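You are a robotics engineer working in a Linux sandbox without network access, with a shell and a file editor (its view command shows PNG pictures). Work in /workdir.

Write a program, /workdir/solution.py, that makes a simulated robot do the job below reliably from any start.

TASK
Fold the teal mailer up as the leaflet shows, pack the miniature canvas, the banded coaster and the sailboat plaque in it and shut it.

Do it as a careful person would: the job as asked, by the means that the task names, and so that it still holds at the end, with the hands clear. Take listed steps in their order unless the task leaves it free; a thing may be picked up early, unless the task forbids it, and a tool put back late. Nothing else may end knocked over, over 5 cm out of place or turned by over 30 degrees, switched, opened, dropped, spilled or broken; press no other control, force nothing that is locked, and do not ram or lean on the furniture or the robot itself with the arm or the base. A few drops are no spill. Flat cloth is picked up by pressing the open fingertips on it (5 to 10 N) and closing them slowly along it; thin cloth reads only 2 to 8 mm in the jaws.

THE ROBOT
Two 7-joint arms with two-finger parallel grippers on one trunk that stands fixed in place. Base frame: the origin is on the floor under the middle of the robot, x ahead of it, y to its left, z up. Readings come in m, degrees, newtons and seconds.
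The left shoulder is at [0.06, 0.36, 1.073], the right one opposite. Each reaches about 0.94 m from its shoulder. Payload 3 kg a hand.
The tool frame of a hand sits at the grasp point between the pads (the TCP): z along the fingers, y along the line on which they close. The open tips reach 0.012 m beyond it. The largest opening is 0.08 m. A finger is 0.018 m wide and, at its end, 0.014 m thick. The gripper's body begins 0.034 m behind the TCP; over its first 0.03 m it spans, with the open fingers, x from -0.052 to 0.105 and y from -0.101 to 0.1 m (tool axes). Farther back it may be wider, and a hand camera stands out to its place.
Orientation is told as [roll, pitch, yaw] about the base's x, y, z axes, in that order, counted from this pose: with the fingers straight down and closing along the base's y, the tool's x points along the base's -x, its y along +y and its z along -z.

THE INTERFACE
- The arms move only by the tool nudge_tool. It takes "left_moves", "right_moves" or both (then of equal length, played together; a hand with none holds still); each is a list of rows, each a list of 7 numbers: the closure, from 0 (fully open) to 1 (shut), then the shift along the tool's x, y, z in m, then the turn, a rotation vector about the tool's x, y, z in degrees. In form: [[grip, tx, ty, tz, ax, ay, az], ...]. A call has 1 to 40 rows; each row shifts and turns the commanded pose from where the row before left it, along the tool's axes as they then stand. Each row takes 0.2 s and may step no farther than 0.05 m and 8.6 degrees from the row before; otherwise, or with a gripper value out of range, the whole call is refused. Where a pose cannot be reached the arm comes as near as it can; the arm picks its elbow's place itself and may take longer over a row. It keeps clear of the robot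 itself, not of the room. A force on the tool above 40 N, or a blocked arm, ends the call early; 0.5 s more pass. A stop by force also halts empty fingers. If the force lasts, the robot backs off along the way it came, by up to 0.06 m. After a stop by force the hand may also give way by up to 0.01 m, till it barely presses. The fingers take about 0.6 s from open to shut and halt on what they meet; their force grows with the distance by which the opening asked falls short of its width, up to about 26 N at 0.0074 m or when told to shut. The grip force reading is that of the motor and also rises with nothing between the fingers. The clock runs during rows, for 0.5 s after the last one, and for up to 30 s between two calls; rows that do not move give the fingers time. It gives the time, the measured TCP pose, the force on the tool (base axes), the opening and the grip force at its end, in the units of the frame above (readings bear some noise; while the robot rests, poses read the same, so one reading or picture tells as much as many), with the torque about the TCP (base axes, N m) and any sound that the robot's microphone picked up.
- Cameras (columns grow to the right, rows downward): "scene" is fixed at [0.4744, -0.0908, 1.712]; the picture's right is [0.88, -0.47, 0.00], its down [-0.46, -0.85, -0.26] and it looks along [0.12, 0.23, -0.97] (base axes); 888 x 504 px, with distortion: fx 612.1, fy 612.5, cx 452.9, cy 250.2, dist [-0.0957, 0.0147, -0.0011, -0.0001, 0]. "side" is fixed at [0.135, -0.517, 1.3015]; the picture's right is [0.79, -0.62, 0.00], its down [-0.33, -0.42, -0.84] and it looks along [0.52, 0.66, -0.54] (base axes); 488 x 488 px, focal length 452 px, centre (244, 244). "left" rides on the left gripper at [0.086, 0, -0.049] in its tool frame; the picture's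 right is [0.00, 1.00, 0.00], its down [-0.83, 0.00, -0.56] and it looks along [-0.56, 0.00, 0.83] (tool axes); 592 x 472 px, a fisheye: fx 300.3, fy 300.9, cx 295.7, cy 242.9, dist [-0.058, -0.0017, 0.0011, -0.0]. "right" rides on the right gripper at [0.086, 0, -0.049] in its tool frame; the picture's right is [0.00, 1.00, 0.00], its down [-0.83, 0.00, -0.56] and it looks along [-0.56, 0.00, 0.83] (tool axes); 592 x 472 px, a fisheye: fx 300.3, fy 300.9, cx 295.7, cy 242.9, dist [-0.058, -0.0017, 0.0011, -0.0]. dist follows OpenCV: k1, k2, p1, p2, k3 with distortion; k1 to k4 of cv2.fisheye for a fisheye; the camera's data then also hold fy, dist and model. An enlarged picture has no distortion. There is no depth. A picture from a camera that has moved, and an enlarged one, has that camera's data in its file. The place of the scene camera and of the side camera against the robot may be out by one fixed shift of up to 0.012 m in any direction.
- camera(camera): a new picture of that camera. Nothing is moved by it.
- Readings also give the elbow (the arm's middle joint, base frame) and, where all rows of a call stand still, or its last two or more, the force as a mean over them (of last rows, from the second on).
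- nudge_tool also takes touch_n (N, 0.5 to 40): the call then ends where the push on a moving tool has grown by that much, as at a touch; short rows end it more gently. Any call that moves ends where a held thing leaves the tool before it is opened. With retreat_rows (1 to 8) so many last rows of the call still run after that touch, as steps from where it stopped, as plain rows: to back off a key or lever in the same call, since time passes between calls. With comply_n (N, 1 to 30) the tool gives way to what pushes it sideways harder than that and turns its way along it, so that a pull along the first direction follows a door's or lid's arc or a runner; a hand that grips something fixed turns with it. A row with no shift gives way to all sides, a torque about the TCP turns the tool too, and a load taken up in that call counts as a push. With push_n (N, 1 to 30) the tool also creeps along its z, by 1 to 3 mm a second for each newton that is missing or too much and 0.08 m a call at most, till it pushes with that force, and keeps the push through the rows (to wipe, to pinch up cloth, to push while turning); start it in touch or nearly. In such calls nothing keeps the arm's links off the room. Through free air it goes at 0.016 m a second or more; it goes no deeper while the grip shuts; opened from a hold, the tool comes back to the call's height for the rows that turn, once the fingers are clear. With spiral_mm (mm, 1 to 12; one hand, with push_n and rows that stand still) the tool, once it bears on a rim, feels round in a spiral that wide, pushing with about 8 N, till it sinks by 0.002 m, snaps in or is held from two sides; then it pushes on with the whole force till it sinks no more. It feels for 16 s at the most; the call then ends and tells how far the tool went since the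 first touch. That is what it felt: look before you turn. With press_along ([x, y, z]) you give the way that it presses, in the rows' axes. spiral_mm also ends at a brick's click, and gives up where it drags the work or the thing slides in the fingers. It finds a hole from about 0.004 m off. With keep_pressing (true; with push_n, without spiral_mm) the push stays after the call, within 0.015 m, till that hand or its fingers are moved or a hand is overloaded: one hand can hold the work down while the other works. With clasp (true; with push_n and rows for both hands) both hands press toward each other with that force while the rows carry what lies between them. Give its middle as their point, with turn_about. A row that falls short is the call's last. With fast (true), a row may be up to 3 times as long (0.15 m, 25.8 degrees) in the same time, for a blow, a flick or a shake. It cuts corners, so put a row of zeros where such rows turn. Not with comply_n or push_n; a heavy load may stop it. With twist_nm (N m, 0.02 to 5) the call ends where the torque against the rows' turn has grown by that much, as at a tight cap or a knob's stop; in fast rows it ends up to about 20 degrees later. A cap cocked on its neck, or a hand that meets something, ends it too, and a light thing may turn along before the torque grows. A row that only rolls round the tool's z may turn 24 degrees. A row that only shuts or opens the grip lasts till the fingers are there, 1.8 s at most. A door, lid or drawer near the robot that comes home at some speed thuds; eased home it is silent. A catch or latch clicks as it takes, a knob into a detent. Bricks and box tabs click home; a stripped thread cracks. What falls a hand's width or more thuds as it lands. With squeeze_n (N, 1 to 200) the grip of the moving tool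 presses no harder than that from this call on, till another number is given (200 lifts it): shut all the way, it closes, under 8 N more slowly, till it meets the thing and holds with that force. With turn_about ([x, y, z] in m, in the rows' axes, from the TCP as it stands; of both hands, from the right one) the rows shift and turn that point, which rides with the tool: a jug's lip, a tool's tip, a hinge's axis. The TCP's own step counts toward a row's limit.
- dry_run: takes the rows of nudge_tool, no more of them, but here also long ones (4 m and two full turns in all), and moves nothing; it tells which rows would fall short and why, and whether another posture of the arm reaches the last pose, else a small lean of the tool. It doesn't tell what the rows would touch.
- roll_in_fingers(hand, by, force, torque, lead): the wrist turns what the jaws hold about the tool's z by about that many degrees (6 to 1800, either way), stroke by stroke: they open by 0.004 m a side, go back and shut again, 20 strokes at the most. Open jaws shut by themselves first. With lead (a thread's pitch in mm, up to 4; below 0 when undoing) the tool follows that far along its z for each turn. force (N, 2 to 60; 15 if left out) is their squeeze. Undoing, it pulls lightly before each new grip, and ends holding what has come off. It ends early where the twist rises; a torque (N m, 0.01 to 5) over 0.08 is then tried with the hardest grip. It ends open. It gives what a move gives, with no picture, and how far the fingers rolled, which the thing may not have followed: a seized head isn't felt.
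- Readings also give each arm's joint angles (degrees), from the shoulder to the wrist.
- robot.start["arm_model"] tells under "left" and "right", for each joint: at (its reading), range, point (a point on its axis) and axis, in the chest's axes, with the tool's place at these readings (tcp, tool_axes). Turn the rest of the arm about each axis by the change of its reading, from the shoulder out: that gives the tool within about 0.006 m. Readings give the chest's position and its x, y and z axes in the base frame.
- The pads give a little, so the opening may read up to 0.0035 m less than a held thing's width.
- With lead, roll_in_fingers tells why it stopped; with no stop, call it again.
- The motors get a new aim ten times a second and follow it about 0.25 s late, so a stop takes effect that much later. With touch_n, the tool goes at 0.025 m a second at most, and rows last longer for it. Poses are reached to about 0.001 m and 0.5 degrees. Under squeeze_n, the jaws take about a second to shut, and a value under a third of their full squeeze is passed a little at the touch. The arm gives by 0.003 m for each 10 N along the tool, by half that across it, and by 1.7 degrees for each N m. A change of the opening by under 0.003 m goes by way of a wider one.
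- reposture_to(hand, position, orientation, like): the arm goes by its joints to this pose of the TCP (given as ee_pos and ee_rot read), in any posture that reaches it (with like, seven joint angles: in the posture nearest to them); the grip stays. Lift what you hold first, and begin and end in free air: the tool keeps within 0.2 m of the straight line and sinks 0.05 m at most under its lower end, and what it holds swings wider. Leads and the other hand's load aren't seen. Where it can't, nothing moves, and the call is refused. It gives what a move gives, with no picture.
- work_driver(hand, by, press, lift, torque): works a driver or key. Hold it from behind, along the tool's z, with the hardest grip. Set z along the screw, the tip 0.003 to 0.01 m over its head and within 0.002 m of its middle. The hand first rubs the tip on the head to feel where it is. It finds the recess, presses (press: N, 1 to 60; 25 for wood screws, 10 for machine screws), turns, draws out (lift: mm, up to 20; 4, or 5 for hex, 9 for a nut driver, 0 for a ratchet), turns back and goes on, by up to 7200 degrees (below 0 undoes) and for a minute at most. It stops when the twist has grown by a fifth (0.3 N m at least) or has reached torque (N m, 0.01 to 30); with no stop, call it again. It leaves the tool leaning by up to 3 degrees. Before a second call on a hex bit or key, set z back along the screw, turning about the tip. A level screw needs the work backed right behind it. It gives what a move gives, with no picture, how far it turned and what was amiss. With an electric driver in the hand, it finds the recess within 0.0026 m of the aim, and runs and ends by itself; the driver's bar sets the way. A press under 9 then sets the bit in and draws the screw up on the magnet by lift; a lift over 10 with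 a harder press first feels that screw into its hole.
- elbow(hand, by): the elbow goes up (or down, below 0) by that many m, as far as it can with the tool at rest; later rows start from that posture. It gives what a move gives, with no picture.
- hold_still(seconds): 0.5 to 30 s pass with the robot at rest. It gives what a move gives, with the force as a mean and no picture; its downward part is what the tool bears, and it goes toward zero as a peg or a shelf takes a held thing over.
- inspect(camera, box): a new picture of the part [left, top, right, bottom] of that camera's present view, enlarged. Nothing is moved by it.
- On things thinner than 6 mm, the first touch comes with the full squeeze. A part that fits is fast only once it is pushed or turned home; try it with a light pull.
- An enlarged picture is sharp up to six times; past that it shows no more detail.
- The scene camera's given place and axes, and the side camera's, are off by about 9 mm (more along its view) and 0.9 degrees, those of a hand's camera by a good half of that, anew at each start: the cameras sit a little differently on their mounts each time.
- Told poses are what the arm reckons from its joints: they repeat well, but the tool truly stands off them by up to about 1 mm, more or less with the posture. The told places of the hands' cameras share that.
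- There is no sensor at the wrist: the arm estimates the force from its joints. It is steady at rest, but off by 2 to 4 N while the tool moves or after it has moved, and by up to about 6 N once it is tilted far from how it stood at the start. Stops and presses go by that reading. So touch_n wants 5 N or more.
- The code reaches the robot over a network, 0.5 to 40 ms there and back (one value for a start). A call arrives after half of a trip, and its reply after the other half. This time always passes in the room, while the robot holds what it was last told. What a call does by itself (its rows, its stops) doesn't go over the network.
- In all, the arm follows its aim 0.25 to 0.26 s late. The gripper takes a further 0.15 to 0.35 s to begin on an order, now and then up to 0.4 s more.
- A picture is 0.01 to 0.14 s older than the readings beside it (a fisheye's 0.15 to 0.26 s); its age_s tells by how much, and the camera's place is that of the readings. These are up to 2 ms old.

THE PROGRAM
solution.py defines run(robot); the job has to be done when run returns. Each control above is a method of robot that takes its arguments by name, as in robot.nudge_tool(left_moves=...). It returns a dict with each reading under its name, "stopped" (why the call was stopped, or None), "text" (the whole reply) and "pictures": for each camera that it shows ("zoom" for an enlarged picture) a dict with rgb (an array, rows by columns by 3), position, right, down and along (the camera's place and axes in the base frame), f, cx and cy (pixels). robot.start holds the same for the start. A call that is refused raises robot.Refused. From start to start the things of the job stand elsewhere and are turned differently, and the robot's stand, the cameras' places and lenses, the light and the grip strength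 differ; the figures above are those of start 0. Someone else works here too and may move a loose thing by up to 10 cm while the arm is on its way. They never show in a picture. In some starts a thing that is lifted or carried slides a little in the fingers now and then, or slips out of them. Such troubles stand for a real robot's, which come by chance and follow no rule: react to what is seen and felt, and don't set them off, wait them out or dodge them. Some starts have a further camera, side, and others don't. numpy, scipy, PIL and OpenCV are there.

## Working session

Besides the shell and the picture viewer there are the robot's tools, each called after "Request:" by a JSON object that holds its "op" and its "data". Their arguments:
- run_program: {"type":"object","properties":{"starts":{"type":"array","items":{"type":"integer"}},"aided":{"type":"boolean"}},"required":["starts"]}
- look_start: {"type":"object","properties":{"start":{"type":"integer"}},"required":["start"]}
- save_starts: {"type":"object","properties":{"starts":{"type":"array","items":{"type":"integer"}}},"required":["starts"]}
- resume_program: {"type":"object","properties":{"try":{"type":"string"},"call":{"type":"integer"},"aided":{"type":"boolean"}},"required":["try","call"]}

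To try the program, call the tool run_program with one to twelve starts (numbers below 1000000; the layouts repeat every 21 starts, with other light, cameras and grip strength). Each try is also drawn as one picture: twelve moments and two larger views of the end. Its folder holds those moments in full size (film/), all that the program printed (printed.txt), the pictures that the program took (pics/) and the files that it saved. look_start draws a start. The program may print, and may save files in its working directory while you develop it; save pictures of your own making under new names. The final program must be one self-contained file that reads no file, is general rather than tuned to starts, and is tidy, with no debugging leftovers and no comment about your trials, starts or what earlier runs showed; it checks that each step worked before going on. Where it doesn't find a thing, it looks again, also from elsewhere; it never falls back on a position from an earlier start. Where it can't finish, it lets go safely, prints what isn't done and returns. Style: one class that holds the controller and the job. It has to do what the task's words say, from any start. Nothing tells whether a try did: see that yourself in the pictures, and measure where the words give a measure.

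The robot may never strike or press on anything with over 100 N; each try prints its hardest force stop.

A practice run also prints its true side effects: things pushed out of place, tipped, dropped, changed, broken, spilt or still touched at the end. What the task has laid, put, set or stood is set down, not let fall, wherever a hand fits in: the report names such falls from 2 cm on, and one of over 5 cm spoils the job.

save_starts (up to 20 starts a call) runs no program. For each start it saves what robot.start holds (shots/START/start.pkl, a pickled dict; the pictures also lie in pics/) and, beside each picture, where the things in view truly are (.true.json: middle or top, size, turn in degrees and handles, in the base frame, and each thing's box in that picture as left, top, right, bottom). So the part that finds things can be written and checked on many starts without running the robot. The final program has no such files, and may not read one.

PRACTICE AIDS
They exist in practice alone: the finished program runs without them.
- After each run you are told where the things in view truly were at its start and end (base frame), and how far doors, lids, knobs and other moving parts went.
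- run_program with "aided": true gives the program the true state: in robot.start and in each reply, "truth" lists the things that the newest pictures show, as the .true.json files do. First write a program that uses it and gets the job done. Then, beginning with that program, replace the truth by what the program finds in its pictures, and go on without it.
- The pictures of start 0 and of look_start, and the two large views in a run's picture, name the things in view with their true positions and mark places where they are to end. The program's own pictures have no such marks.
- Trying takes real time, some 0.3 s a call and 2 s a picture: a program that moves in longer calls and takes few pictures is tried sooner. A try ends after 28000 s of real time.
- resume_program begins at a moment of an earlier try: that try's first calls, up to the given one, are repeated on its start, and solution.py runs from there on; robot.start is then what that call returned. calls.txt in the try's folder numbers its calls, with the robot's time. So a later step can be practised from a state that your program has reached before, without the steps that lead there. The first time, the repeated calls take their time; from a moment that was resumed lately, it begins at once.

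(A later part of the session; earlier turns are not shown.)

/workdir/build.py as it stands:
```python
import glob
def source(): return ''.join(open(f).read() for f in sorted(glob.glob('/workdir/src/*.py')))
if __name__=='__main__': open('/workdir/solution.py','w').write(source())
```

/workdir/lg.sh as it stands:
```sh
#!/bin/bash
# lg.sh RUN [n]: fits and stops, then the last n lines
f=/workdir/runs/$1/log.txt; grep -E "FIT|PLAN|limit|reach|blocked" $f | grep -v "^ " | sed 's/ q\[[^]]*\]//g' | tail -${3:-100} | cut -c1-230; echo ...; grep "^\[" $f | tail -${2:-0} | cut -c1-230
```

```bash
cd /workdir; cat src/a_head.py src/b_motion.py
```

```text
"""Folds the teal mailer, packs the three things in it and shuts it.

Lengths are in mm and angles in degrees. The mailer's frame stands on the table under the middle of
its floor: x points to the lid, y to the left, z up. A hand's pose is
[x, y, z, yaw, lean along x, lean along y, gap between the pads], in the base frame.
k is +1 for the left side (or hand) and -1 for the right one.
"""
import contextlib
import itertools
import re

import cv2
import numpy as np
from scipy import ndimage
from scipy.spatial.transform import Rotation

TABLE = 740.0   # height of the table top
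TIP = 12.4      # from the TCP to the fingertips
CARD = 3.0      # thickness of the card
ROW = 0.2       # seconds that a row of nudge_tool takes
REACH = 760     # from a shoulder to a hand that points down, seen from above
CELL = 2.5      # of the table's maps, which begin at MAP_CORNER
MAP_CORNER, MAP_CELLS = (150, -550), (360, 480)
HAND = {1: 'left', -1: 'right'}
SHOULDER = {1: (60, 360), -1: (60, -360)}
THINGS = {'coaster': (54, 54, 16), 'plaque': (64, 30, 18), 'canvas': (76, 52, 17)}   # in the order of packing
GRIP_TURN = {'coaster': 0, 'plaque': 90, 'canvas': 0}   # from a thing's yaw to the hand's
SPOTS = {'coaster': (7, -36), 'plaque': (-24, -30), 'canvas': (4, 37)}   # where they are set down in the tray
OVERHANG = 28   # of the front wall over the table's edge, to get a finger under it
STROKE = 180    # longest slide under the fingertips, which creep on the card
DOWN = np.diag([-1.0, 1.0, -1.0])


def vec(*values):
    return np.array(values, float)


def unit(angle):
    return vec(np.cos(np.radians(angle)), np.sin(np.radians(angle)))


def wrap(angle, period=360):
    return (angle + period / 2) % period - period / 2


def turn(rotation_vector):
    return Rotation.from_rotvec(rotation_vector, degrees=True).as_matrix()


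def spin(angle):
    return turn([0, 0, angle])


def mirrored(half):
    """An outline from its left half."""
    return half + [(x, -y) for x, y in half[::-1]]


def blank_panels():
    """name: (parent, point on its crease, axis of the crease, outline on the flat blank)."""
    panels = {
        'floor': (None, (0, 0), (1, 0), mirrored([(-56.5, 93.3), (56.6, 93.3)])),
        'front': ('floor', (-56.5, 0), (0, 1),
                  mirrored([(-104.5, 0.1), (-107.4, 7.1), (-114.5, 10), (-114.5, 90), (-56.5, 90)])),
        'back': ('floor', (56.6, 0), (0, -1), mirrored([(56.6, 90), (114.6, 90)])),
        'lid': ('back', (114.6, 0), (0, -1), mirrored([(114.6, 82), (224, 82)])),
        'tuck': ('lid', (224, 0), (0, -1), mirrored([(224, 78), (254, 78), (270, 72), (276, 56)])),
    }
    for k in HAND:
        sided = {
            'outer': ('floor', 93.3, [(-58.5, 93.3), (58.5, 93.3), (58.5, 151.3), (-58.5, 151.3)]),
            'rim': (('outer', k), 151.3, [(-56, 151.3), (56, 151.3), (56, 158.1), (-56, 158.1)]),
            'inner': (('rim', k), 158.1, [(-54, 158.1), (54, 158.1), (51, 214.6), (-51, 214.6)]),
            'front ear': ('front', 90, [(-60, 90), (-113, 90), (-111, 117), (-98, 142.5), (-60, 142.5)]),
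            'back ear': ('back', 90, [(60, 90), (113, 90), (111, 117), (98, 142.5), (60, 142.5)]),
            'wing': ('lid', 82, [(117, 82), (121, 98), (137, 115), (165, 131), (200, 131), (218, 82)]),
        }
        for name, (parent, crease, outline) in sided.items():
            panels[name, k] = (parent, (0, crease * k), (k, 0), [(x, y * k) for x, y in outline])
    return panels


def outline_points(outline, step=5):
    """Points along an outline, anticlockwise, at the middle of the card's thickness."""
    corners = np.array(outline, float)
    if cv2.contourArea(corners.astype(np.float32), True) < 0:
        corners = corners[::-1]
    points = np.vstack([np.linspace(a, b, int(np.linalg.norm(b - a) / step) + 1, endpoint=False)
                        for a, b in zip(corners, np.roll(corners, -1, 0))])
    return np.c_[points, np.full(len(points), CARD / 2)]


def details(image, step):
    """Brightness and two colour differences of a picture with step mm to the pixel, less their broad shading."""
    image = image.astype(np.float32) @ np.float32([[1, 1, 1], [1, -1, 0], [0, 1, -1]]).T
    margin = round(24 / step)
    return cv2.split((image - cv2.GaussianBlur(image, (0, 0), 12 / step))[margin:-margin, margin:-margin])


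def painted(name, step):
    """The top face of a thing on the wood, at step mm to the pixel, with x along the rows."""
    wood, white, yellow = (190, 165, 130), (215, 215, 230), (215, 180, 70)
    length, width = {'coaster': (96, 96), 'plaque': (120, 87), 'canvas': (135, 111)}[name]
    image = np.full((width * 4, length * 4, 3), wood, np.uint8)

    def pixels(points):
        return np.round((np.array(points) + (length / 2, width / 2)) * 4 - 0.5).astype(np.int32)

    def shape(colour, *corners):
        cv2.fillPoly(image, [pixels(corners)], colour)

    def disc(colour, centre, radius):
        shape(colour, *[centre + radius * unit(angle) for angle in range(0, 360, 10)])

    if name == 'coaster':
        blue = (55, 55, 180)
        for colour, radius in ((blue, 27), (white, 22.5), (blue, 17), (yellow, 12.5), (blue, 6.5)):
            disc(colour, (0, 0), radius)
    elif name == 'plaque':
        shape((175, 45, 55), (-32, -15), (32, -15), (32, 15), (-32, 15))
        shape(white, (0, 13), (0, -3.5), (-12, -3.5))
        shape(yellow, (1, 10.5), (1, -3.5), (11, -3.5))
        shape(white, (-13.5, -5), (13.5, -5), (9, -11), (-9, -11))
    else:
        for y in range(26):
            shape((222 - y // 10, 212 - 1.6 * y, 167 - 2.6 * y), (-38, y - 2), (38, y - 2), (38, 26), (-38, 26))
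        shape((55, 80, 180), (-38, -26), (38, -26), (38, -2), (-38, -2))
        shape((65, 65, 90), (-38, -5), (0, -5), (0, 0), (-38, 0))
        disc((205, 70, 55), (15.5, 10.5), 9.3)
    size = round(length / step), round(width / step)
    return cv2.GaussianBlur(cv2.resize(image.astype(np.float32), size, interpolation=cv2.INTER_AREA), (0, 0), 0.7)


PANELS = blank_panels()
OUTLINES = {name: outline_points(panel[3]) for name, panel in PANELS.items()}
# What the mailer covers of the table: as a flat blank, with front and back wall up, and as a tray with its lid upright.
FLAT = outline_points(mirrored([(-114.5, 110), (-98, 143), (-58, 143), (-52, 217), (52, 217), (58, 143), (98, 143),
                                (200, 131), (224, 80), (260, 78), (276, 56)]), 12)
WALLED = outline_points(mirrored([(-60, 143), (-52, 217), (52, 217), (60, 143)]), 12)
TRAY = outline_points(mirrored([(-60, 96), (50, 96), (55, 131), (75, 131)]), 12)
BODY = outline_points(mirrored([(-105, 15), (-20, 25), (-20, 100), (20, 100), (20, 25), (52, 20)]), 20)   # of a hand




class Blocked(RuntimeError):
    """A move ended before its goal."""
class MailerJob:
    """The controller (motion, sight, planning) and the job. A step that fails raises RuntimeError."""

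    def __init__(self, robot):
        self.robot = robot
        self.now = robot.start
        self.gap = {k: 80.0 for k in HAND}
        self.mounts = {name: np.zeros(6) for name in ('left', 'right', 'scene')}
        self.state = {'x': 0.0, 'y': 0.0, 'yaw': 0.0}   # the mailer's place, and each crease's angle
        self.things = {}                                # name: [x, y, yaw] on the table
        self.edges = []                                 # the table's edges: (inward normal, offset)
        self.room = None                                # map of the distance to the nearest fixed obstacle
        self.brink = self.pinned = self.bench = None    # the mailer's places, see plan_places
        self.lead = -1                                  # the hand that works the front wall
        self.packed = []

    # ------------------------------------------------------------------ poses

    @staticmethod
    def axes(pose):
        return turn([-pose[5], pose[4], 0]) @ spin(pose[3]) @ DOWN

    @staticmethod
    def posed(position, axes, yaw_near, gap):
        """The pose with these tool axes, its yaw unwrapped to near yaw_near."""
        up = -axes[:, 2]
        level = np.hypot(*up[:2])
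        lean = up[:2] / max(level, 1e-9) * np.degrees(np.arctan2(level, up[2]))
        upright = turn([-lean[1], lean[0], 0]).T @ axes @ DOWN
        yaw = np.degrees(np.arctan2(upright[1, 0], upright[0, 0]))
        return vec(*position, yaw_near + wrap(yaw - yaw_near), *lean, gap)

    @staticmethod
    def raised(pose, height):
        return pose + vec(0, 0, height, 0, 0, 0, 0)

    @staticmethod
    def opened(pose, gap):
        return vec(*pose[:6], gap)

    @staticmethod
    def bearing(k, place):
        return np.degrees(np.arctan2(place[1] - SHOULDER[k][1], place[0] - SHOULDER[k][0]))

    @staticmethod
    def unfolded(k, pose):
        """The pose moved ahead as far as the arm needs in order not to fold up."""
        nearest = SHOULDER[k][0] + np.sqrt(max(385**2 - (pose[1] - SHOULDER[k][1])**2, 0))
        return vec(max(pose[0], nearest, 360), *pose[1:])

    def reading(self, k, name):
        return np.array(self.now[f'{HAND[k]}_{name}'])

    def where(self, k):
        position = self.reading(k, 'ee_pos') * 1000
        axes = Rotation.from_euler('xyz', self.reading(k, 'ee_rot'), degrees=True).as_matrix() @ DOWN
        return self.posed(position, axes, self.bearing(k, position) + k * self.reading(k, 'joint angles')[6], self.gap[k])

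    def world(self, point):
        return vec(self.state['x'], self.state['y'], TABLE) + spin(self.state['yaw']) @ vec(*point)

    def local(self, point):
        return spin(-self.state['yaw']) @ (vec(*point) - vec(self.state['x'], self.state['y'], TABLE))

    def over(self, place, height, yaw, lean=(0, 0), gap=80, point=(0, 0, TIP)):
        """The pose that puts this point of the tool at a height over a place on the table."""
        pose = vec(0, 0, 0, yaw, *lean, gap)
        pose[:3] = vec(*place[:2], TABLE + height) - self.axes(pose) @ point
        return pose

    def pose(self, at, yaw, lean=(0, 0), gap=0, point=(0, 0, TIP)):
        """The pose that puts this point of the tool at a point of the mailer's frame."""
        heading = self.state['yaw']
        return self.over(self.world(at), at[2], yaw + heading, spin(heading)[:2, :2] @ lean, gap, point)

    def turned(self, pose, about, by):
        """The pose carried round a point of the mailer's frame by a rotation vector of that frame."""
        rotation, centre = turn(spin(self.state['yaw']) @ by), self.world(about)
        return self.posed(centre + rotation @ (pose[:3] - centre), rotation @ self.axes(pose), pose[3], pose[6])

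    # ------------------------------------------------------------------ motion

    def rows(self, ways, speed, rate):
        """nudge_tool rows through the hands' waypoints, and the number of the waypoint that each heads for."""
        rows, heading = {k: [] for k in ways}, []
        last = {k: self.where(k) for k in ways}
        for i in range(max(map(len, ways.values()))):
            goal = {k: way[min(i, len(way) - 1)] for k, way in ways.items()}
            seconds = max(max(np.linalg.norm((goal[k] - last[k])[:3]) / speed,
                              np.linalg.norm((goal[k] - last[k])[3:6]) / rate) for k in ways)
            count = max(1, int(seconds / ROW + 0.999))
            for k in ways:
                poses = np.linspace(last[k], goal[k], count + 1)
                for a, b in zip(poses, poses[1:]):
                    axes = self.axes(a)
                    row = (np.clip(1 - goal[k][6] / 80, 0, 1), *(axes.T @ (b - a)[:3] / 1000),
                           *Rotation.from_matrix(axes.T @ self.axes(b)).as_rotvec(degrees=True))
                    rows[k].append([float(value) for value in row])
            heading += [i] * count
            last = goal
        return rows, heading

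    def move(self, ways, speed=180, rate=40, carrying=False, **options):
        """Moves hands, {k: pose or list of poses}, in step with each other. Returns whether a touch stopped them."""
        ways = {k: list(way) if np.ndim(way) == 2 else [way] for k, way in ways.items()}
        rows, heading = self.rows(ways, speed, rate)
        for first in range(0, len(heading), 40):
            self.now = self.robot.nudge_tool(**{f'{HAND[k]}_moves': rows[k][first:first + 40] for k in ways}, **options)
            stop = self.now['stopped'] or ''
            row = re.search(r'row (\d+)', self.now['text']) if stop else None
            reached = heading[min(first + (int(row[1]) if row else 40), len(heading)) - 1]
            for k, way in ways.items():
                self.gap[k] = way[min(reached, len(way) - 1)][6]
            if 'left the tool' in stop and not carrying:
                rest = {k: way[min(reached, len(way) - 1):] for k, way in ways.items()}
                return self.move(rest, speed, rate, **options)
            if 'as much as was asked' in stop:
                return True
            if stop or 'out of reach' in self.now['text']:
                raise Blocked(stop or 'a pose was out of reach')
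        return False

    def stay(self, k, seconds, gap=None, **options):
        pose = self.opened(self.where(k), self.gap[k] if gap is None else gap)
        self.move({k: [pose] * round(seconds / ROW)}, **options)

    def wait(self, seconds):
        self.now = self.robot.hold_still(seconds=seconds)

    def downward(self, k):
        return [float(value) for value in self.axes(self.where(k)).T @ vec(0, 0, -1)]

    def press(self, k, pose, force):
        """Sets the fingertips down at pose and leaves them pressing."""
        self.move({k: self.raised(pose, 5)}, 60)
        self.move({k: self.raised(pose, -5)}, 5, touch_n=6)
        self.stay(k, 1.2, push_n=force, keep_pressing=True, press_along=self.downward(k))

    def lift(self, k, height):
        pose = self.where(k)
        with contextlib.suppress(Blocked):
            self.move({k: self.raised(pose, 8)}, 40)
        self.move({k: self.raised(pose, height)})

    def travel(self, k, goal, height=110):
        """Goes to goal by way of this height of the fingertips."""
        ends = [self.raised(pose, max(TABLE + TIP + height - pose[2], 0)) for pose in (self.where(k), goal)]
        self.move({k: ends + [goal]}, 220)

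    def rest(self, *hands):
        """Takes hands up and aside, out of the scene camera's view."""
        for k in hands:
            goal = self.over((440, 400 * k), 280, -60 * k, (0, 10 * k))
            if np.linalg.norm((goal - self.where(k))[:6]) > 10:
                self.move({k: [self.raised(self.where(k), max(TABLE + 240 - self.where(k)[2], 0)), goal]}, 220)

    def pinch(self, k, way):
        """Follows way with open fingers, shuts them at its end and checks that they hold card."""
        self.move({k: way})
        self.move({k: self.opened(way[-1], 0)})
        if not 1.2 < self.reading(k, 'opening') * 1000 < 6:
            raise RuntimeError('the fingers did not get hold of the card')
```

```bash
cd /workdir; cat src/h_walls.py; ./lg.sh 099_start11 25 8; echo; ./lg.sh 099_start15 12 8
```

```text
    # ------------------------------------------------------------------ front wall, back wall and ears

    def wall_push(self, angle, y, lean, gap, radius):
        """The lead hand's near fingertip on the outside of the front wall, when that is folded by angle."""
        k = self.lead
        x, z = vec(-56.5, 1.5) + radius * unit(180 - angle) + 1.5 * unit(270 - angle)
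        return self.pose((x, y * k, z), -90 * k, (lean[0], lean[1] * k), gap, (0, -k * gap / 2, TIP))

    def wall_grip(self, k, lean=0, gap=0, radius=46, y=58):
        """Hand k's fingers about the front wall, which leans in by lean."""
        x, z = vec(-56.5, 1.5) + radius * unit(90 - lean)
        return self.pose((x, y * k, z), -90 * k, (lean, 15 * k), gap, (0, 0, 0))

    def take_wall(self, k):
        """Pinches the front wall and sets it upright."""
        lean = self.state['front'] - 90
        self.pinch(k, [self.wall_grip(k, lean, 50, 115), self.wall_grip(k, lean, 50)])
        self.move({k: self.wall_grip(k)}, 60)

    def slide_by_wall(self, k, place):
        """Slides the mailer, held by its front wall, to a place."""
        way = []
        for x, y, yaw in np.linspace(self.place(), place, 6)[1:]:
            self.state.update(x=x, y=y, yaw=yaw)
            way.append(self.wall_grip(k))
        self.move({k: way}, 70, 20)

    def hold_down(self, k, force):
        """Presses on side k's inner wall, which lies flat."""
        pose = self.pose((0, 178 * k, CARD), -90 * k, (0, 15 * k), 80, (9, 0, TIP))
        self.move({k: self.raised(pose, 60)})
        self.press(k, pose, force)

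    def raise_front(self):
        """Hooks the overhanging front wall with a pad and overfolds it, while the other hand holds the blank."""
        def edge(angle, out=0, up=0):
            x, z = vec(-54.5 - out + 3.5 * max(0, 1 - angle / 70), up - 6.5) + 58 * unit(180 - angle) + 1.5 * unit(270 - angle)
            return self.pose((x, 45 * k, z), -90 * k, (-14, k * angle / 20), 80, (0, -40 * k, TIP))

        def push(angle):
            return self.wall_push(angle, 45, (-14, 5), 80, 48)

        k = self.lead
        hold = self.pose((94, -68 * k, CARD), 90 * k, (0, -22 * k), 80, (9, 0, TIP))
        self.move({-k: self.raised(hold, 110), k: self.viewpoint(k)})
        self.move({-k: self.raised(hold, 40)})
        self.press(-k, hold, 19)
        self.look([k], {'front': (0,)})
        for _ in range(3):
            start = self.state['front'] if self.state['front'] > 8 else 0
            self.move({k: [edge(start, 15, 80), edge(start, 15, 12)]})
            self.move({k: edge(start, 13)}, 30)
            self.move({k: edge(start)}, 20)
            way = [self.where(k) + edge(start + 10) - edge(start)] + [edge(a) for a in np.arange(start + 20, 101, 10)]
            self.move({k: way + [push(a) for a in (115, 130, 140, 146)]}, 60)
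            self.wait(5)
            self.move({k: [push(a) for a in (120, 100, 80, 60)] + [self.raised(push(60), 50)]}, 120)
            self.look([k], {'front': (80, 50, 25, 0)})
            if self.state['front'] > 65:
                return
        raise RuntimeError('the front wall did not stay up')

    def raise_back(self):
        """Pins the lid to the table and swings the floor over it, which creases the back wall."""
        def swung(angle, lean, radius):
            x, z = vec(113.1, 0) + radius * unit(180 - angle)
            return self.wall_grip(k, lean) + vec(*(spin(self.state['yaw']) @ (x, 0, z)), 0, 0, 0, 0)

        k = self.lead
        self.take_wall(k)
        self.lift(-k, 90)
        self.slide_by_wall(k, self.pinned)
        pin = self.pose((196, -98 * k, CARD), 175 * k, (8, -12 * k), 0, (9, 14 * k, TIP))
        self.move({-k: [self.pose((170, -130 * k, 100), 135 * k, (5, -15 * k)), self.raised(pin, 50)]})
        self.press(-k, pin, 16)
        self.move({k: [swung(a, max(0, 0.15 * (a - 70)), 114) for a in range(10, 141, 10)]}, 80)
        self.wait(5)
        self.move({k: [swung(a, 0.15 * (a - 70), 114) for a in range(130, 89, -10)]}, 100)
        self.move({-k: [self.raised(self.where(-k), 10), self.pose((215, -140 * k, 70), 175 * k, (8, -12 * k)),
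                        self.pose((190, -290 * k, 200), 130 * k, (0, -10 * k))]})
        self.move({k: [swung(a, -a * (90 - a) / 90, 115) for a in range(80, -1, -10)]}, 80)
        self.rest(-k)
        self.slide_by_wall(k, self.bench)
        self.look([-k], {'front': (90,), 'back': (67, 45, 0), 'lid': (0, 20)})
        if self.state['back'] < 50:
            raise RuntimeError('the back wall did not stay up')

    def crease_front(self):
        """Presses the front wall, which was bent back as a handle, down once more."""
        def push(angle, radius=48):
            return self.wall_push(angle, -22, (-22, 8), 50, radius)

        k = self.lead
        self.hold_down(-k, 25)
        self.move({k: [self.wall_grip(k, -22), self.wall_grip(k, -22, 50)]})
        self.move({k: [self.raised(push(25, 52), 8), push(40, 52)]})
        self.move({k: [push(a, 54 - 0.06 * a) for a in (60, 75, 90, 105, 120, 132, 142)]}, 100)
        inward = self.axes(self.where(k)).T @ spin(self.state['yaw']) @ (0.5, 0, -0.87)
        self.stay(k, 5, push_n=10, press_along=inward.tolist())
        self.move({k: [push(a) for a in (130, 110, 90, 70)] + [self.raised(push(70), 60)]}, 120)
        self.stay(-k, 1.2, push_n=16, keep_pressing=True, press_along=self.downward(-k))
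        self.look([k], {'front': (83, 55)})
        if self.state['front'] < 68:
            raise RuntimeError('the front wall did not stay up')

    def ear_axes(self, wall, k, angle):
        """An ear's corner at the floor, and the ways up its crease, along it and out of its outer face."""
        end, (cos, sin) = 1 if wall == 'back' else -1, unit(self.state[wall])
        inward, side = vec(-end * sin, 0, cos), vec(0, k, 0)
        along, out = np.array([unit(angle), unit(angle - 90)]) @ [side, inward]
        return vec(56.5 * end, 90 * k, 1.5), vec(end * cos, 0, sin), along, out

    def ear_push(self, wall, k, angle, radius, height, yaw, lean, gap=0, away=0, lifted=0):
        """A finger of hand k against the outside of an ear that is folded by angle."""
        corner, up, along, out = self.ear_axes(wall, k, angle)
        bulk = abs(self.axes(vec(0, 0, 0, yaw, *lean)).T @ out) @ (9, 7 if gap else 14, 4)
        return self.pose(corner + height * up + radius * along + (1.5 + away + bulk) * out, yaw, lean, gap,
                         (0, k * (gap / 2 + 7) if gap else 0, TIP - 4 + lifted))

    def fold_ear(self, wall, k):
        if wall == 'back':
            steps = ((0, -72, -7, 30), (25, -65, -7, 32), (50, -50, -10, 32), (75, -42, -8, 28), (100, -30, -10, 22), (118, -24, -12, 18))
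            way = [(a, 42 - 0.06 * a, 37, yaw * k, (x, y * k), 60) for a, yaw, x, y in steps]
        else:
            steps = ((0, -24, 6), (25, -22, 14), (50, -16, 21), (75, -7, 24), (100, 2, 24), (122, 9, 22))
            way = [(a, 41 - 0.04 * a, 35, 0, (x, y * k), 0) for a, x, y in steps]
        for _ in range(3):
            self.move({k: [self.ear_push(wall, k, *way[0], 10, lifted) for lifted in (70, 0)]})
            self.move({k: [self.ear_push(wall, k, *step) for step in way]}, 60)
            self.wait(3)
            self.move({k: [self.ear_push(wall, k, *step) for step in way[4:1:-1]] + [self.ear_push(wall, k, *way[2], 0, 60)]}, 100)
            self.look([k], {(f'{wall} ear', k): (67, 35, 0)}, 3)
            if self.state[f'{wall} ear', k] > 52:
                return
        raise RuntimeError(f'a {wall} ear did not stay folded')

    def fold_ears(self):
        for k in (self.lead, -self.lead):
            if k != self.lead:
                self.look([k, -k])
                self.hold_down(-k, 16)
                self.look([k], drift=3)
            self.fold_ear('back', k)
            self.fold_ear('front', k)
            self.lift(-k, 80)
        self.look([1, -1])
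[203 #124] FIT fold_ear True x=478 y=128 yaw=3 eLB=65
[220 #132] FIT fold_ear True x=479 y=128 yaw=3 eLF=70
[225 #139] FIT fold_ears True x=479 y=128 yaw=3
[252 #157] FIT fold_side True x=480 y=129 yaw=3 eRF=75(-11) Ro=44
[268 #169] FIT fold_side True x=481 y=128(-2) yaw=4 F=84 B=66 Rt=51(+17) Ri=72(-16) Ro=84(-5)
[307 #192] FIT fold_side True x=482 y=127 yaw=3 lid=-4 Rt=88(+5) Ri=97(+2) Ro=87(-3)
[336 #212] FIT fold_side True x=480(-4) y=123(-10) yaw=2 B=80(-3) Rt=84(+3) Ri=96(-3) Li=2(+4) Lo=33
[379 #236] FIT fold_side True x=488 y=128 yaw=5 F=91 lid=-6 eRB=85(-4) eRF=85(-5) eLB=90(+24) eLF=89(+18) Ro=85(-4) Lt=63(-30) Li=95(+93) Lo=8
...
[334 #208]   fold_side<<module> |L [-30 181 190] F[ 0 -1 0] op80.1 q[ -37 -20 42 156 42 45 -116]
[335 #209]   look<fold_side |L [-30 180 190] F[-3 0 -1] op80.1 q[ -37 -20 42 156 42 45 -114]
[336 #212] FIT fold_side True x=480(-4) y=123(-10) yaw=2 B=80(-3) Rt=84(+3) Ri=96(-3) Li=2(+4) Lo=33
[340 #213]   roll_over<fold_side |L [ 0 233 38] F[-1 0 0] op50.1 q[-48 22 40 149 54 21 -60]
[341 #214]   roll_over<fold_side |L [ 2 199 48] F[-2 0 -1] op49.8 q[-46 20 44 150 58 19 -58]
[342 #215]   roll_over<fold_side |L [ 0 164 65] F[-1 2 -1] op49.8 q[-45 18 48 150 63 19 -57]
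[344 #216]   roll_over<fold_side |L [ 1 128 73] F[-3 0 -1] op49.8 q[-41 17 50 150 64 17 -52]
[345 #217]   roll_over<fold_side |L [ 1 103 66] F[-2 2 0] op50.4 q[-39 21 52 149 67 13 -53]
[346 #218]   roll_over<fold_side |L [ 1 79 53] F[-1 4 2] op42.8 q[-35 26 52 147 69 8 -54]
[348 #219]   roll_over<fold_side |L [ 0 76 45] F[-2 2 0] op37.8 q[ 12 18 10 150 32 6 -6]
[349 #220]   fold_side<<module> |L [ 0 83 44] F[ 0 -1 -1] op25.8 q[ 25 17 -2 150 22 7 4]
[350 #221]   fold_side<<module> |L [ 0 90 44] F[ 0 -2 1] op19.9 q[ 35 18 -14 149 12 12 13]
[352 #222]   fold_side<<module> |L [ 0 89 25] F[ 1 -2 2] op19.9 q[ 32 21 -10 148 15 9 10]
[353 #223]   fold_side<<module> |R [-56 -55 115] F[-2 1 -1] op39.8 q[ 12 23 35 131 -4 20 -46]
[360 #224]   stay<latch |L [ 1 88 27] F[-1 -2 8] op11.5 q[ 33 21 -11 148 14 9 12]
[361 #225]   stay<latch |L [ 0 89 27] F[-3 -1 7] op11.8 q[ 32 21 -10 148 15 9 11]
[365 #226]   stay<latch |L [ 1 87 25] F[-4 -3 21] op13.7 q[ 32 21 -10 148 15 9 11]
[368 #227]   stay<latch |L [ 1 87 24] F[-6 -5 25] op14.3 q[ 32 21 -10 148 15 9 11]
[372 #228]   stay<latch |L [ 1 86 23] F[-5 -8 29] op15.4 q[ 32 22 -9 148 16 9 10]
[373 #229]   latch<fold_side |L [ 0 89 15] F[-3 -1 4] op29.4 q[ 30 23 -8 148 16 8 10]
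[374 #230]   lift<latch |L [ 0 90 23] F[0 0 0] op29.4 q[ 31 21 -9 148 16 8 10]
[375 #231]   lift<latch |L [ 0 90 85] F[ 0 -1 -1] op29.4 q[ 38 10 -18 150 7 17 17]
[378 #232]   look<fold_side |L [-30 180 190] F[ 0 -1 -2] op80.1 q[ 28 -17 -27 158 13 36 -95] |R [ -29 -180 190] F[-1 1 -2] op79.8 q[-12 3 47 140 21 32 -75]
[379 #236] FIT fold_side True x=488 y=128 yaw=5 F=91 lid=-6 eRB=85(-4) eRF=85(-5) eLB=90(+24) eLF=89(+18) Ro=85(-4) Lt=63(-30) Li=95(+93) Lo=8
[379 #236] Traceback (most recent call last):

[224 #132] FIT fold_ear True x=681 y=78 yaw=-1 eRF=71(-2)
[229 #139] FIT fold_ears True x=681 y=78 yaw=-1
[256 #157] FIT fold_side True x=681 y=76 yaw=-1 eLB=70(+3) eRF=73(-13) Ri=3(+3) Ro=45
[272 #169] FIT fold_side True x=681 y=75 yaw=-0 F=83 B=65 Rt=46(+12) Ri=71(-15)
[313 #193] FIT fold_side True x=684 y=76 yaw=-1 lid=-0 eLB=66(+3) eRB=92(+3) Rt=87(+2) Ri=97(+3) Ro=89
[341 #211] FIT fold_side True x=685 y=73 yaw=-1 eLF=73(-12) Rt=85(+7) Ri=94(-7) Li=4(+4) Lo=41
[357 #222]   fold_side<<module> |R [-56 -57 90] F[0 0 0] op39.8 right hand out of reach: row 5 (row 5: the arm would meet the other arm; short by 0.025 m and 0.0 degrees)
dev.Blocked: a pose was out of reach
...
[345 #212]   roll_over<fold_side |L [ 1 234 38] F[-1 -1 -1] op49.9 q[ 18 42 -21 106 66 50 -50]
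[346 #213]   roll_over<fold_side |L [ 0 198 48] F[-2 0 1] op49.9 q[ 22 40 -22 107 66 48 -47]
[347 #214]   roll_over<fold_side |L [ 2 164 64] F[-2 2 2] op49.9 q[ 25 38 -21 108 66 46 -43]
[348 #215]   roll_over<fold_side |L [ 0 129 73] F[0 2 0] op49.9 q[ 27 37 -20 108 65 44 -40]
[350 #216]   roll_over<fold_side |L [ 1 102 67] F[-1 2 1] op49.9 q[ 28 38 -18 106 66 43 -39]
[351 #217]   roll_over<fold_side |L [ 1 79 53] F[0 2 2] op41.7 q[ 29 41 -17 105 67 42 -38]
[352 #218]   roll_over<fold_side |L [-1 77 45] F[-1 2 7] op37.8 q[ 45 44 -29 104 48 36 -16]
[353 #219]   fold_side<<module> |L [ 0 83 44] F[-1 -1 5] op25.0 q[ 48 46 -32 104 43 37 -11]
[354 #220]   fold_side<<module> |L [ 0 89 45] F[ 0 -2 5] op20.3 q[ 50 48 -35 102 39 40 -7]
[356 #221]   fold_side<<module> |L [ 1 87 27] F[-1 -7 10] op20.7 q[ 49 50 -33 101 40 38 -8]
[357 #222]   fold_side<<module> |R [-56 -57 90] F[0 0 0] op39.8 q[ -4 46 39 102 -24 34 -46] right hand out of reach: row 5 (row 5: the arm would meet the other arm; short by 0.025 m and 0.0 degrees)
[357 #222] Traceback (most recent call last):
```

```bash
cd /workdir; cat dev.py; cat src/e_plan.py
```

```text
"""dev harness: logs, truth comparison, checkpoints"""
import pickle,time,traceback,sys
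sys.path.insert(0,'/workdir')
import build
exec(compile(build.source(),'/workdir/all.py','exec'))
np.set_printoptions(precision=1,suppress=True,linewidth=200)
from lib import SHORT
CODE={'front':'F','back':'B','lid':'lid','tuck':'tuck'}
class Proxy:
    def __init__(s,r): s.r=r; s.n=0; s.th={}; s.fresh=set(); s.start=r.start; s.Refused=r.Refused; s.note(r.start)
    def note(s,r):
        for t in r.get('truth',[]): s.th[t['name']]=t; s.fresh.add(t['name'])
        return r
    def __getattr__(s,name):
        def call(**kw): s.n+=1; return s.note(getattr(s.r,name)(**kw))
        return call
class Dev(MailerJob):
    looks=0
    def log(s,*a): print(f"[{s.now['t']:.0f} #{s.robot.n}]",*a,file=open('log.txt','a'))
    def truth(s):
        th=s.robot.th; out={}
        if 'teal mailer' in s.robot.fresh:
            m=th['teal mailer']; out=dict(x=m['centre'][0]*1000,y=m['centre'][1]*1000,yaw=wrap(m['yaw']+90))
        for k,v in SHORT.items():
            if 'teal mailer '+k in s.robot.fresh: out[KEY[v]]=th['teal mailer '+k]['now']
        return out
    def move(s,ways,*a,**kw):
        f=sys._getframe(1); names=[]
        while f and len(names)<2:
            if f.f_code.co_name not in ('move','<dictcomp>'): names.append(f.f_code.co_name)
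            f=f.f_back
        try: return super().move(ways,*a,**kw)
        finally:
            o=''
            for k in ways:
                p=s.where(k); o+=f" |{HAND[k][0].upper()} {s.local(p[:3]+s.axes(p)@vec(0,0,TIP)).round().astype(int)} F{(spin(-s.state['yaw'])@s.reading(k,'wrist_force')).round().astype(int)} op{s.reading(k,'opening')*1000:.1f} q{s.reading(k,'joint angles').round().astype(int)}"
            ex=[l.replace('the force on the tool','F').replace(', approached as far as the arm can','')[:130 if 'reach' in l else 60] for l in s.now['text'].split('\n') if not l.startswith(('t:','left_','right_','chest','stops so far','left joints','right joints'))]
            s.log('  '+'<'.join(names),' '.join(o.split()),*ex)
    def snap(s,*c):
        s.robot.fresh=set(); s.last=super().snap(*c); return s.last
    cheat=True
    def measure(s,cameras,expected=None,drift=6):
        prior=dict(s.state); t=time.time(); ok=super().measure(cameras,expected,drift); tr=s.truth(); st=s.state
        f=sys._getframe(1); who=f.f_back.f_code.co_name if f.f_code.co_name=='look' else f.f_code.co_name
        raw=[{k:v for k,v in p.items() if k not in ('smooth','teal','contrast','valid','clear')} for p in s.last]
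        pickle.dump(dict(pictures=raw,prior=prior,expected=expected,drift=drift,fit=st,truth=tr,mounts=s.mounts,who=who),open(f'look{s.robot.n:04d}.pkl','wb'))
        s.log('FIT',who,ok,' '.join(f"{NAME.get(n,n)}={st[n]:.0f}"+(f"({wrap(st[n]-tr[n]):+.0f})" if n in tr and abs(wrap(st[n]-tr[n]))>1.5 else '') for n in st if n in ('x','y','yaw') or n in (expected or {}) or abs(st[n]-prior[n])>2.5 or n in tr and abs(st[n]-tr[n])>2.5))
        if s.cheat and tr: s.state={**prior,**st,**{n:v for n,v in tr.items() if n in st or n in (expected or {})}}; return True
        return ok
    def find_thing(s,name,*a,**kw):
        p=super().find_thing(name,*a,**kw); tr=[v for k,v in s.robot.th.items() if k.endswith(name)]
        s.log('THING',name,round(s.score,2),p,wrap(p-vec(tr[0]['centre'][0]*1000,tr[0]['centre'][1]*1000,tr[0]['yaw'])) if tr and p is not None else ''); return p
    def plan_places(s):
        super().plan_places(); s.log('PLAN',s.place(),s.brink,s.pinned,s.bench)
    def save(s,name):
        d={k:v for k,v in s.__dict__.items() if k not in ('robot','now','last')}; pickle.dump(d,open(f'ck_{name}.pkl','wb')); s.log('CHECKPOINT',name,s.robot.n,{NAME.get(k,k):round(v) for k,v in s.truth().items()})
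KEY={'F':'front','B':'back','lid':'lid','tuck':'tuck'}
for k,c in ((1,'L'),(-1,'R')): KEY.update({c+'o':('outer',k),c+'t':('rim',k),c+'i':('inner',k),'e'+c+'F':('front ear',k),'e'+c+'B':('back ear',k),'w'+c:('wing',k)})
NAME={v:k for k,v in KEY.items()}
def runner(steps,ck=None):
    def run(robot):
        s=Dev(Proxy(robot))
        if ck: s.__dict__.update(pickle.load(open('/workdir/runs/'+ck,'rb')))
        try:
            for st in steps:
                eval('s.'+st+('' if '(' in st else '()')) if isinstance(st,str) else st(s)
                if isinstance(st,str): s.save(re.sub(r'\W+','',st.replace('-','m')))
            print('OK',round(s.now['t']))
        except Exception as e:
            s.log(traceback.format_exc()); print('FAILED',st,round(s.now['t']),repr(e)[:200])
    return run
    # ------------------------------------------------------------------ planning

    @staticmethod
    def grid():
        return np.stack(np.meshgrid(np.arange(300, 801, 10.0), np.arange(-350, 351, 10.0)), -1)

    @staticmethod
    def spread(points, places, yaw):
        """Points of the mailer's frame for each of the mailer's places."""
        return places[..., None, :2] + np.array(points, float)[:, :2] @ spin(yaw)[:2, :2].T

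    def room_at(self, points):
        return ndimage.map_coordinates(self.room, np.moveaxis(self.cells(points), -1, 0)[::-1], order=0, mode='nearest')

    def crowding(self, outline, places, yaw, margin=20):
        """Cost of the mailer's places: high where its outline nears a fixture, lower where it nears a thing."""
        points = self.spread(np.vstack([outline, outline[::3] * 0.7, outline[::6] * 0.4]), places, yaw)
        cost = 40 * np.maximum(margin - self.room_at(points).min(-1), 0) + 20 * (self.room_at(points) == 0).sum(-1)
        for name, place in self.things.items():
            cost += 7 * np.maximum(16 - self.thing_distance(name, place, points).min(-1), 0)
        return cost

    def overhang(self, points, places, yaw, margin):
        return 40 * np.maximum(margin - self.support(self.spread(points, places, yaw)).min(-1), 0)

    def stretch(self, k, points):
        """How far points are outside the zone in which hand k works well."""
        distance = np.linalg.norm(points - SHOULDER[k], axis=-1)
        return np.max([0 * distance, distance - REACH, 340 - points[..., 0], -k * points[..., 1] - 260], 0)

    def best_place(self, cost, ideal, yaw=0):
        places = self.grid()
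        x, y = places.reshape(-1, 2)[np.argmin(cost(places) + np.linalg.norm(places - ideal[:2], axis=-1))]
        return vec(x, y, yaw)

    def plan_places(self):
        """Where the mailer is to lie: over the edge for the front wall, then for the back wall, then for the rest."""
        holds = mirrored([(-60, 95), (-55, 190), (55, 190)])
        self.bench = self.best_place(
            lambda p: self.crowding(WALLED, p, 0) + self.overhang(holds, p, 0, 12) + np.maximum(p[..., 0] - 560, 0)
            + 40 * np.maximum(10 - self.room_at(self.spread(mirrored([(-30, 280), (30, 280)]), p, 0)).min(-1), 0),
            vec(490, 90))
        options = []
        for normal, offset in self.edges:
            yaw = np.degrees(np.arctan2(normal[1], normal[0]))
            if abs(yaw) < 60:
                lead = 1 if yaw < -20 else -1
                places = normal * (offset + 114.5 - OVERHANG) + np.arange(-900, 900, 10)[:, None] * unit(yaw + 90)
                cost = (self.crowding(FLAT, places, yaw) + self.overhang(mirrored([(0, 100), (140, 100)]), places, yaw, 12)
                        + 40 * self.stretch(-lead, self.spread([(94, -140 * lead)], places, yaw)[:, 0])
                        + 0.5 * np.linalg.norm(places - self.bench[:2], axis=1)
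                        + np.linalg.norm(places - self.place()[:2], axis=1) + 2 * abs(wrap(yaw - self.state['yaw'])))
                options.append((cost.min(), lead, *places[cost.argmin()], yaw))
        if not options:
            raise RuntimeError('no table edge faces the robot')
        _, self.lead, *brink = min(options)
        self.brink, yaw = vec(*brink), brink[2]

        def pinning(places):
            pin, swing = np.moveaxis(self.spread([(215, -130 * self.lead), (160, 100 * self.lead)], places, yaw), -2, 0)
            return (self.crowding(FLAT, places, yaw) + self.overhang(mirrored([(-20, 50), (196, 110)]), places, yaw, 12)
                    + 40 * (self.stretch(-self.lead, pin) + self.stretch(self.lead, swing))
                    + 20 * np.maximum(5 - self.hand_room(pin, yaw + 180), 0))

        self.pinned = self.best_place(pinning, self.brink, yaw)

    def place(self):
        return vec(self.state['x'], self.state['y'], self.state['yaw'])

    def slide_path(self, goal):
        """The cheapest way for the flat blank from where it lies to goal, as places at most 5 degrees apart."""
        start, places, options = self.place(), self.grid(), []
        short = wrap(goal[2] - start[2])
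        steps = np.linalg.norm(np.mgrid[-2:3, -2:3], axis=0) * 10
        for turning in [short] + [short - 360 * np.sign(short)] * int(abs(short) > 100):
            yaws = start[2] + np.r_[np.zeros(3), np.linspace(0, turning, int(abs(turning) / 5) + 2), np.full(3, turning)]
            totals = [5 * np.linalg.norm(places - start[:2], axis=-1)]
            for yaw in yaws:
                cost = 0.25 * self.crowding(FLAT[::2], places, yaw) + self.overhang([(0, 0), (60, 0)], places, yaw, 60) / 10
                totals.append(ndimage.grey_erosion(totals[-1], structure=-steps**2 / 15, mode='nearest') + cost + 10)
            final = totals[-1] + 5 * np.linalg.norm(places - goal[:2], axis=-1)
            path = [places.reshape(-1, 2)[final.argmin()]]
            for total in totals[-2:0:-1]:
                apart = places - path[-1]
                cost = total + (apart**2).sum(-1) / 15 + 1e9 * (abs(apart).max(-1) > 21)
                path.append(places.reshape(-1, 2)[cost.argmin()])
            path = np.vstack([start[:2], path[::-1], goal[:2]])
            path[1:-1] = ndimage.uniform_filter1d(path, 3, axis=0)[1:-1]
            options.append((final.min(), np.c_[path, np.r_[yaws[0], yaws, yaws[-1]]]))
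        return min(options, key=lambda option: option[0])[1]

    def swept(self, legs):
        """Map of the distance to the ground that the mailer covers on legs, given as (outline, places)."""
        mask = np.zeros(MAP_CELLS[::-1], np.uint8)
        for outline, places in legs:
            for a, b in zip(places, places[1:]):
                for place in np.linspace(a, b, int(np.linalg.norm((b - a) * (1, 1, 4)) / 10) + 2):
                    cv2.fillPoly(mask, [np.round(self.cells(self.spread(outline, place, place[2]))).astype(np.int32)], 1)
        return ndimage.distance_transform_edt(1 - mask) * CELL

    def hand_room(self, places, yaw):
        """The room round the body of a hand that points down."""
        return self.room_at(self.spread(BODY, places, yaw)).min(-1)

    def parking(self, name, apart):
        """A free place for a thing off the mailer's way; apart is the map from swept()."""
        places, options = self.grid(), []
        for yaw in range(-90, 90, 15):
            length, width, _ = THINGS[name]
            outline = outline_points(mirrored([(-length / 2, width / 2), (length / 2, width / 2)]), 12)
            points = self.spread(outline, places, yaw)
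            gap = ndimage.map_coordinates(apart, np.moveaxis(self.cells(points), -1, 0)[::-1], order=0, mode='nearest')
            cost = (30 * np.maximum(20 - gap.min(-1), 0) + self.overhang(outline, places, yaw, 12)
                    + 40 * self.stretch(-1, places) + 2 * np.maximum(270 - np.linalg.norm(places - self.bench[:2], axis=-1), 0)
                    + 20 * np.maximum(20 - self.hand_room(places, yaw + GRIP_TURN[name]), 0) + 20 * np.maximum(70 - self.room_at(places), 0)
                    + 0.3 * np.linalg.norm(places - self.things[name][:2], axis=-1) + 0.3 * abs(wrap(yaw + GRIP_TURN[name], 180)))
            for other, place in self.things.items():
                if other != name:
                    cost += 60 * np.maximum(30 - self.thing_distance(other, place, points).min(-1), 0)
                    cost += 1e4 * (np.linalg.norm(places - place[:2], axis=-1) < 50)
            options.append((cost.min(), *places.reshape(-1, 2)[cost.argmin()], yaw))
        return vec(*min(options)[1:])

    def in_the_way(self):
        """The things that the mailer would meet on its way to the bench, and the map of that way."""
        apart = self.swept([(FLAT, self.slide_path(self.brink)), (FLAT, [self.brink, self.pinned]),
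                            (WALLED, [self.pinned, self.bench])])
        covered = np.argwhere(apart == 0)[:, ::-1] * CELL + MAP_CORNER
        return [name for name, place in self.things.items() if self.thing_distance(name, place, covered).min() < 5], apart

    def plan_stroke(self, path):
        """Hand and poses that slide the blank as far along path as one stroke can, pressing on a side wall."""
        options = []
        for k, side, heading in itertools.product(HAND, HAND, range(-450, 451, 180)):
            poses, length = [], 0
            for place in path:
                yaw = place[2] + heading
                spot, *fingers = self.spread([(0, 122 * side), (55, 122 * side), (-55, 122 * side)], place, place[2])
                if (self.stretch(k, spot) > 0 or self.support(np.array(fingers)).min() < 12 or length > STROKE
                        or not -190 < k * (yaw - self.bearing(k, spot)) < 80 or self.hand_room(spot, yaw) < 5):
                    break
                pose = self.over(spot, CARD, yaw, 16 * unit(yaw), 80, (-9, 0, TIP))
                length += np.linalg.norm((pose - poses[-1])[:4]) if poses else 0
                poses.append(pose)
            if len(poses) > 1:
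                middle = np.mean(poses, 0)
                comfort = k * (middle[1] - 100) / 300 - abs(k * middle[3] + 50) / 200
                options.append((len(poses) + comfort, k, poses))
        if not options:
            raise RuntimeError('the blank lies out of reach')
        return max(options, key=lambda option: option[0])[1:]
```

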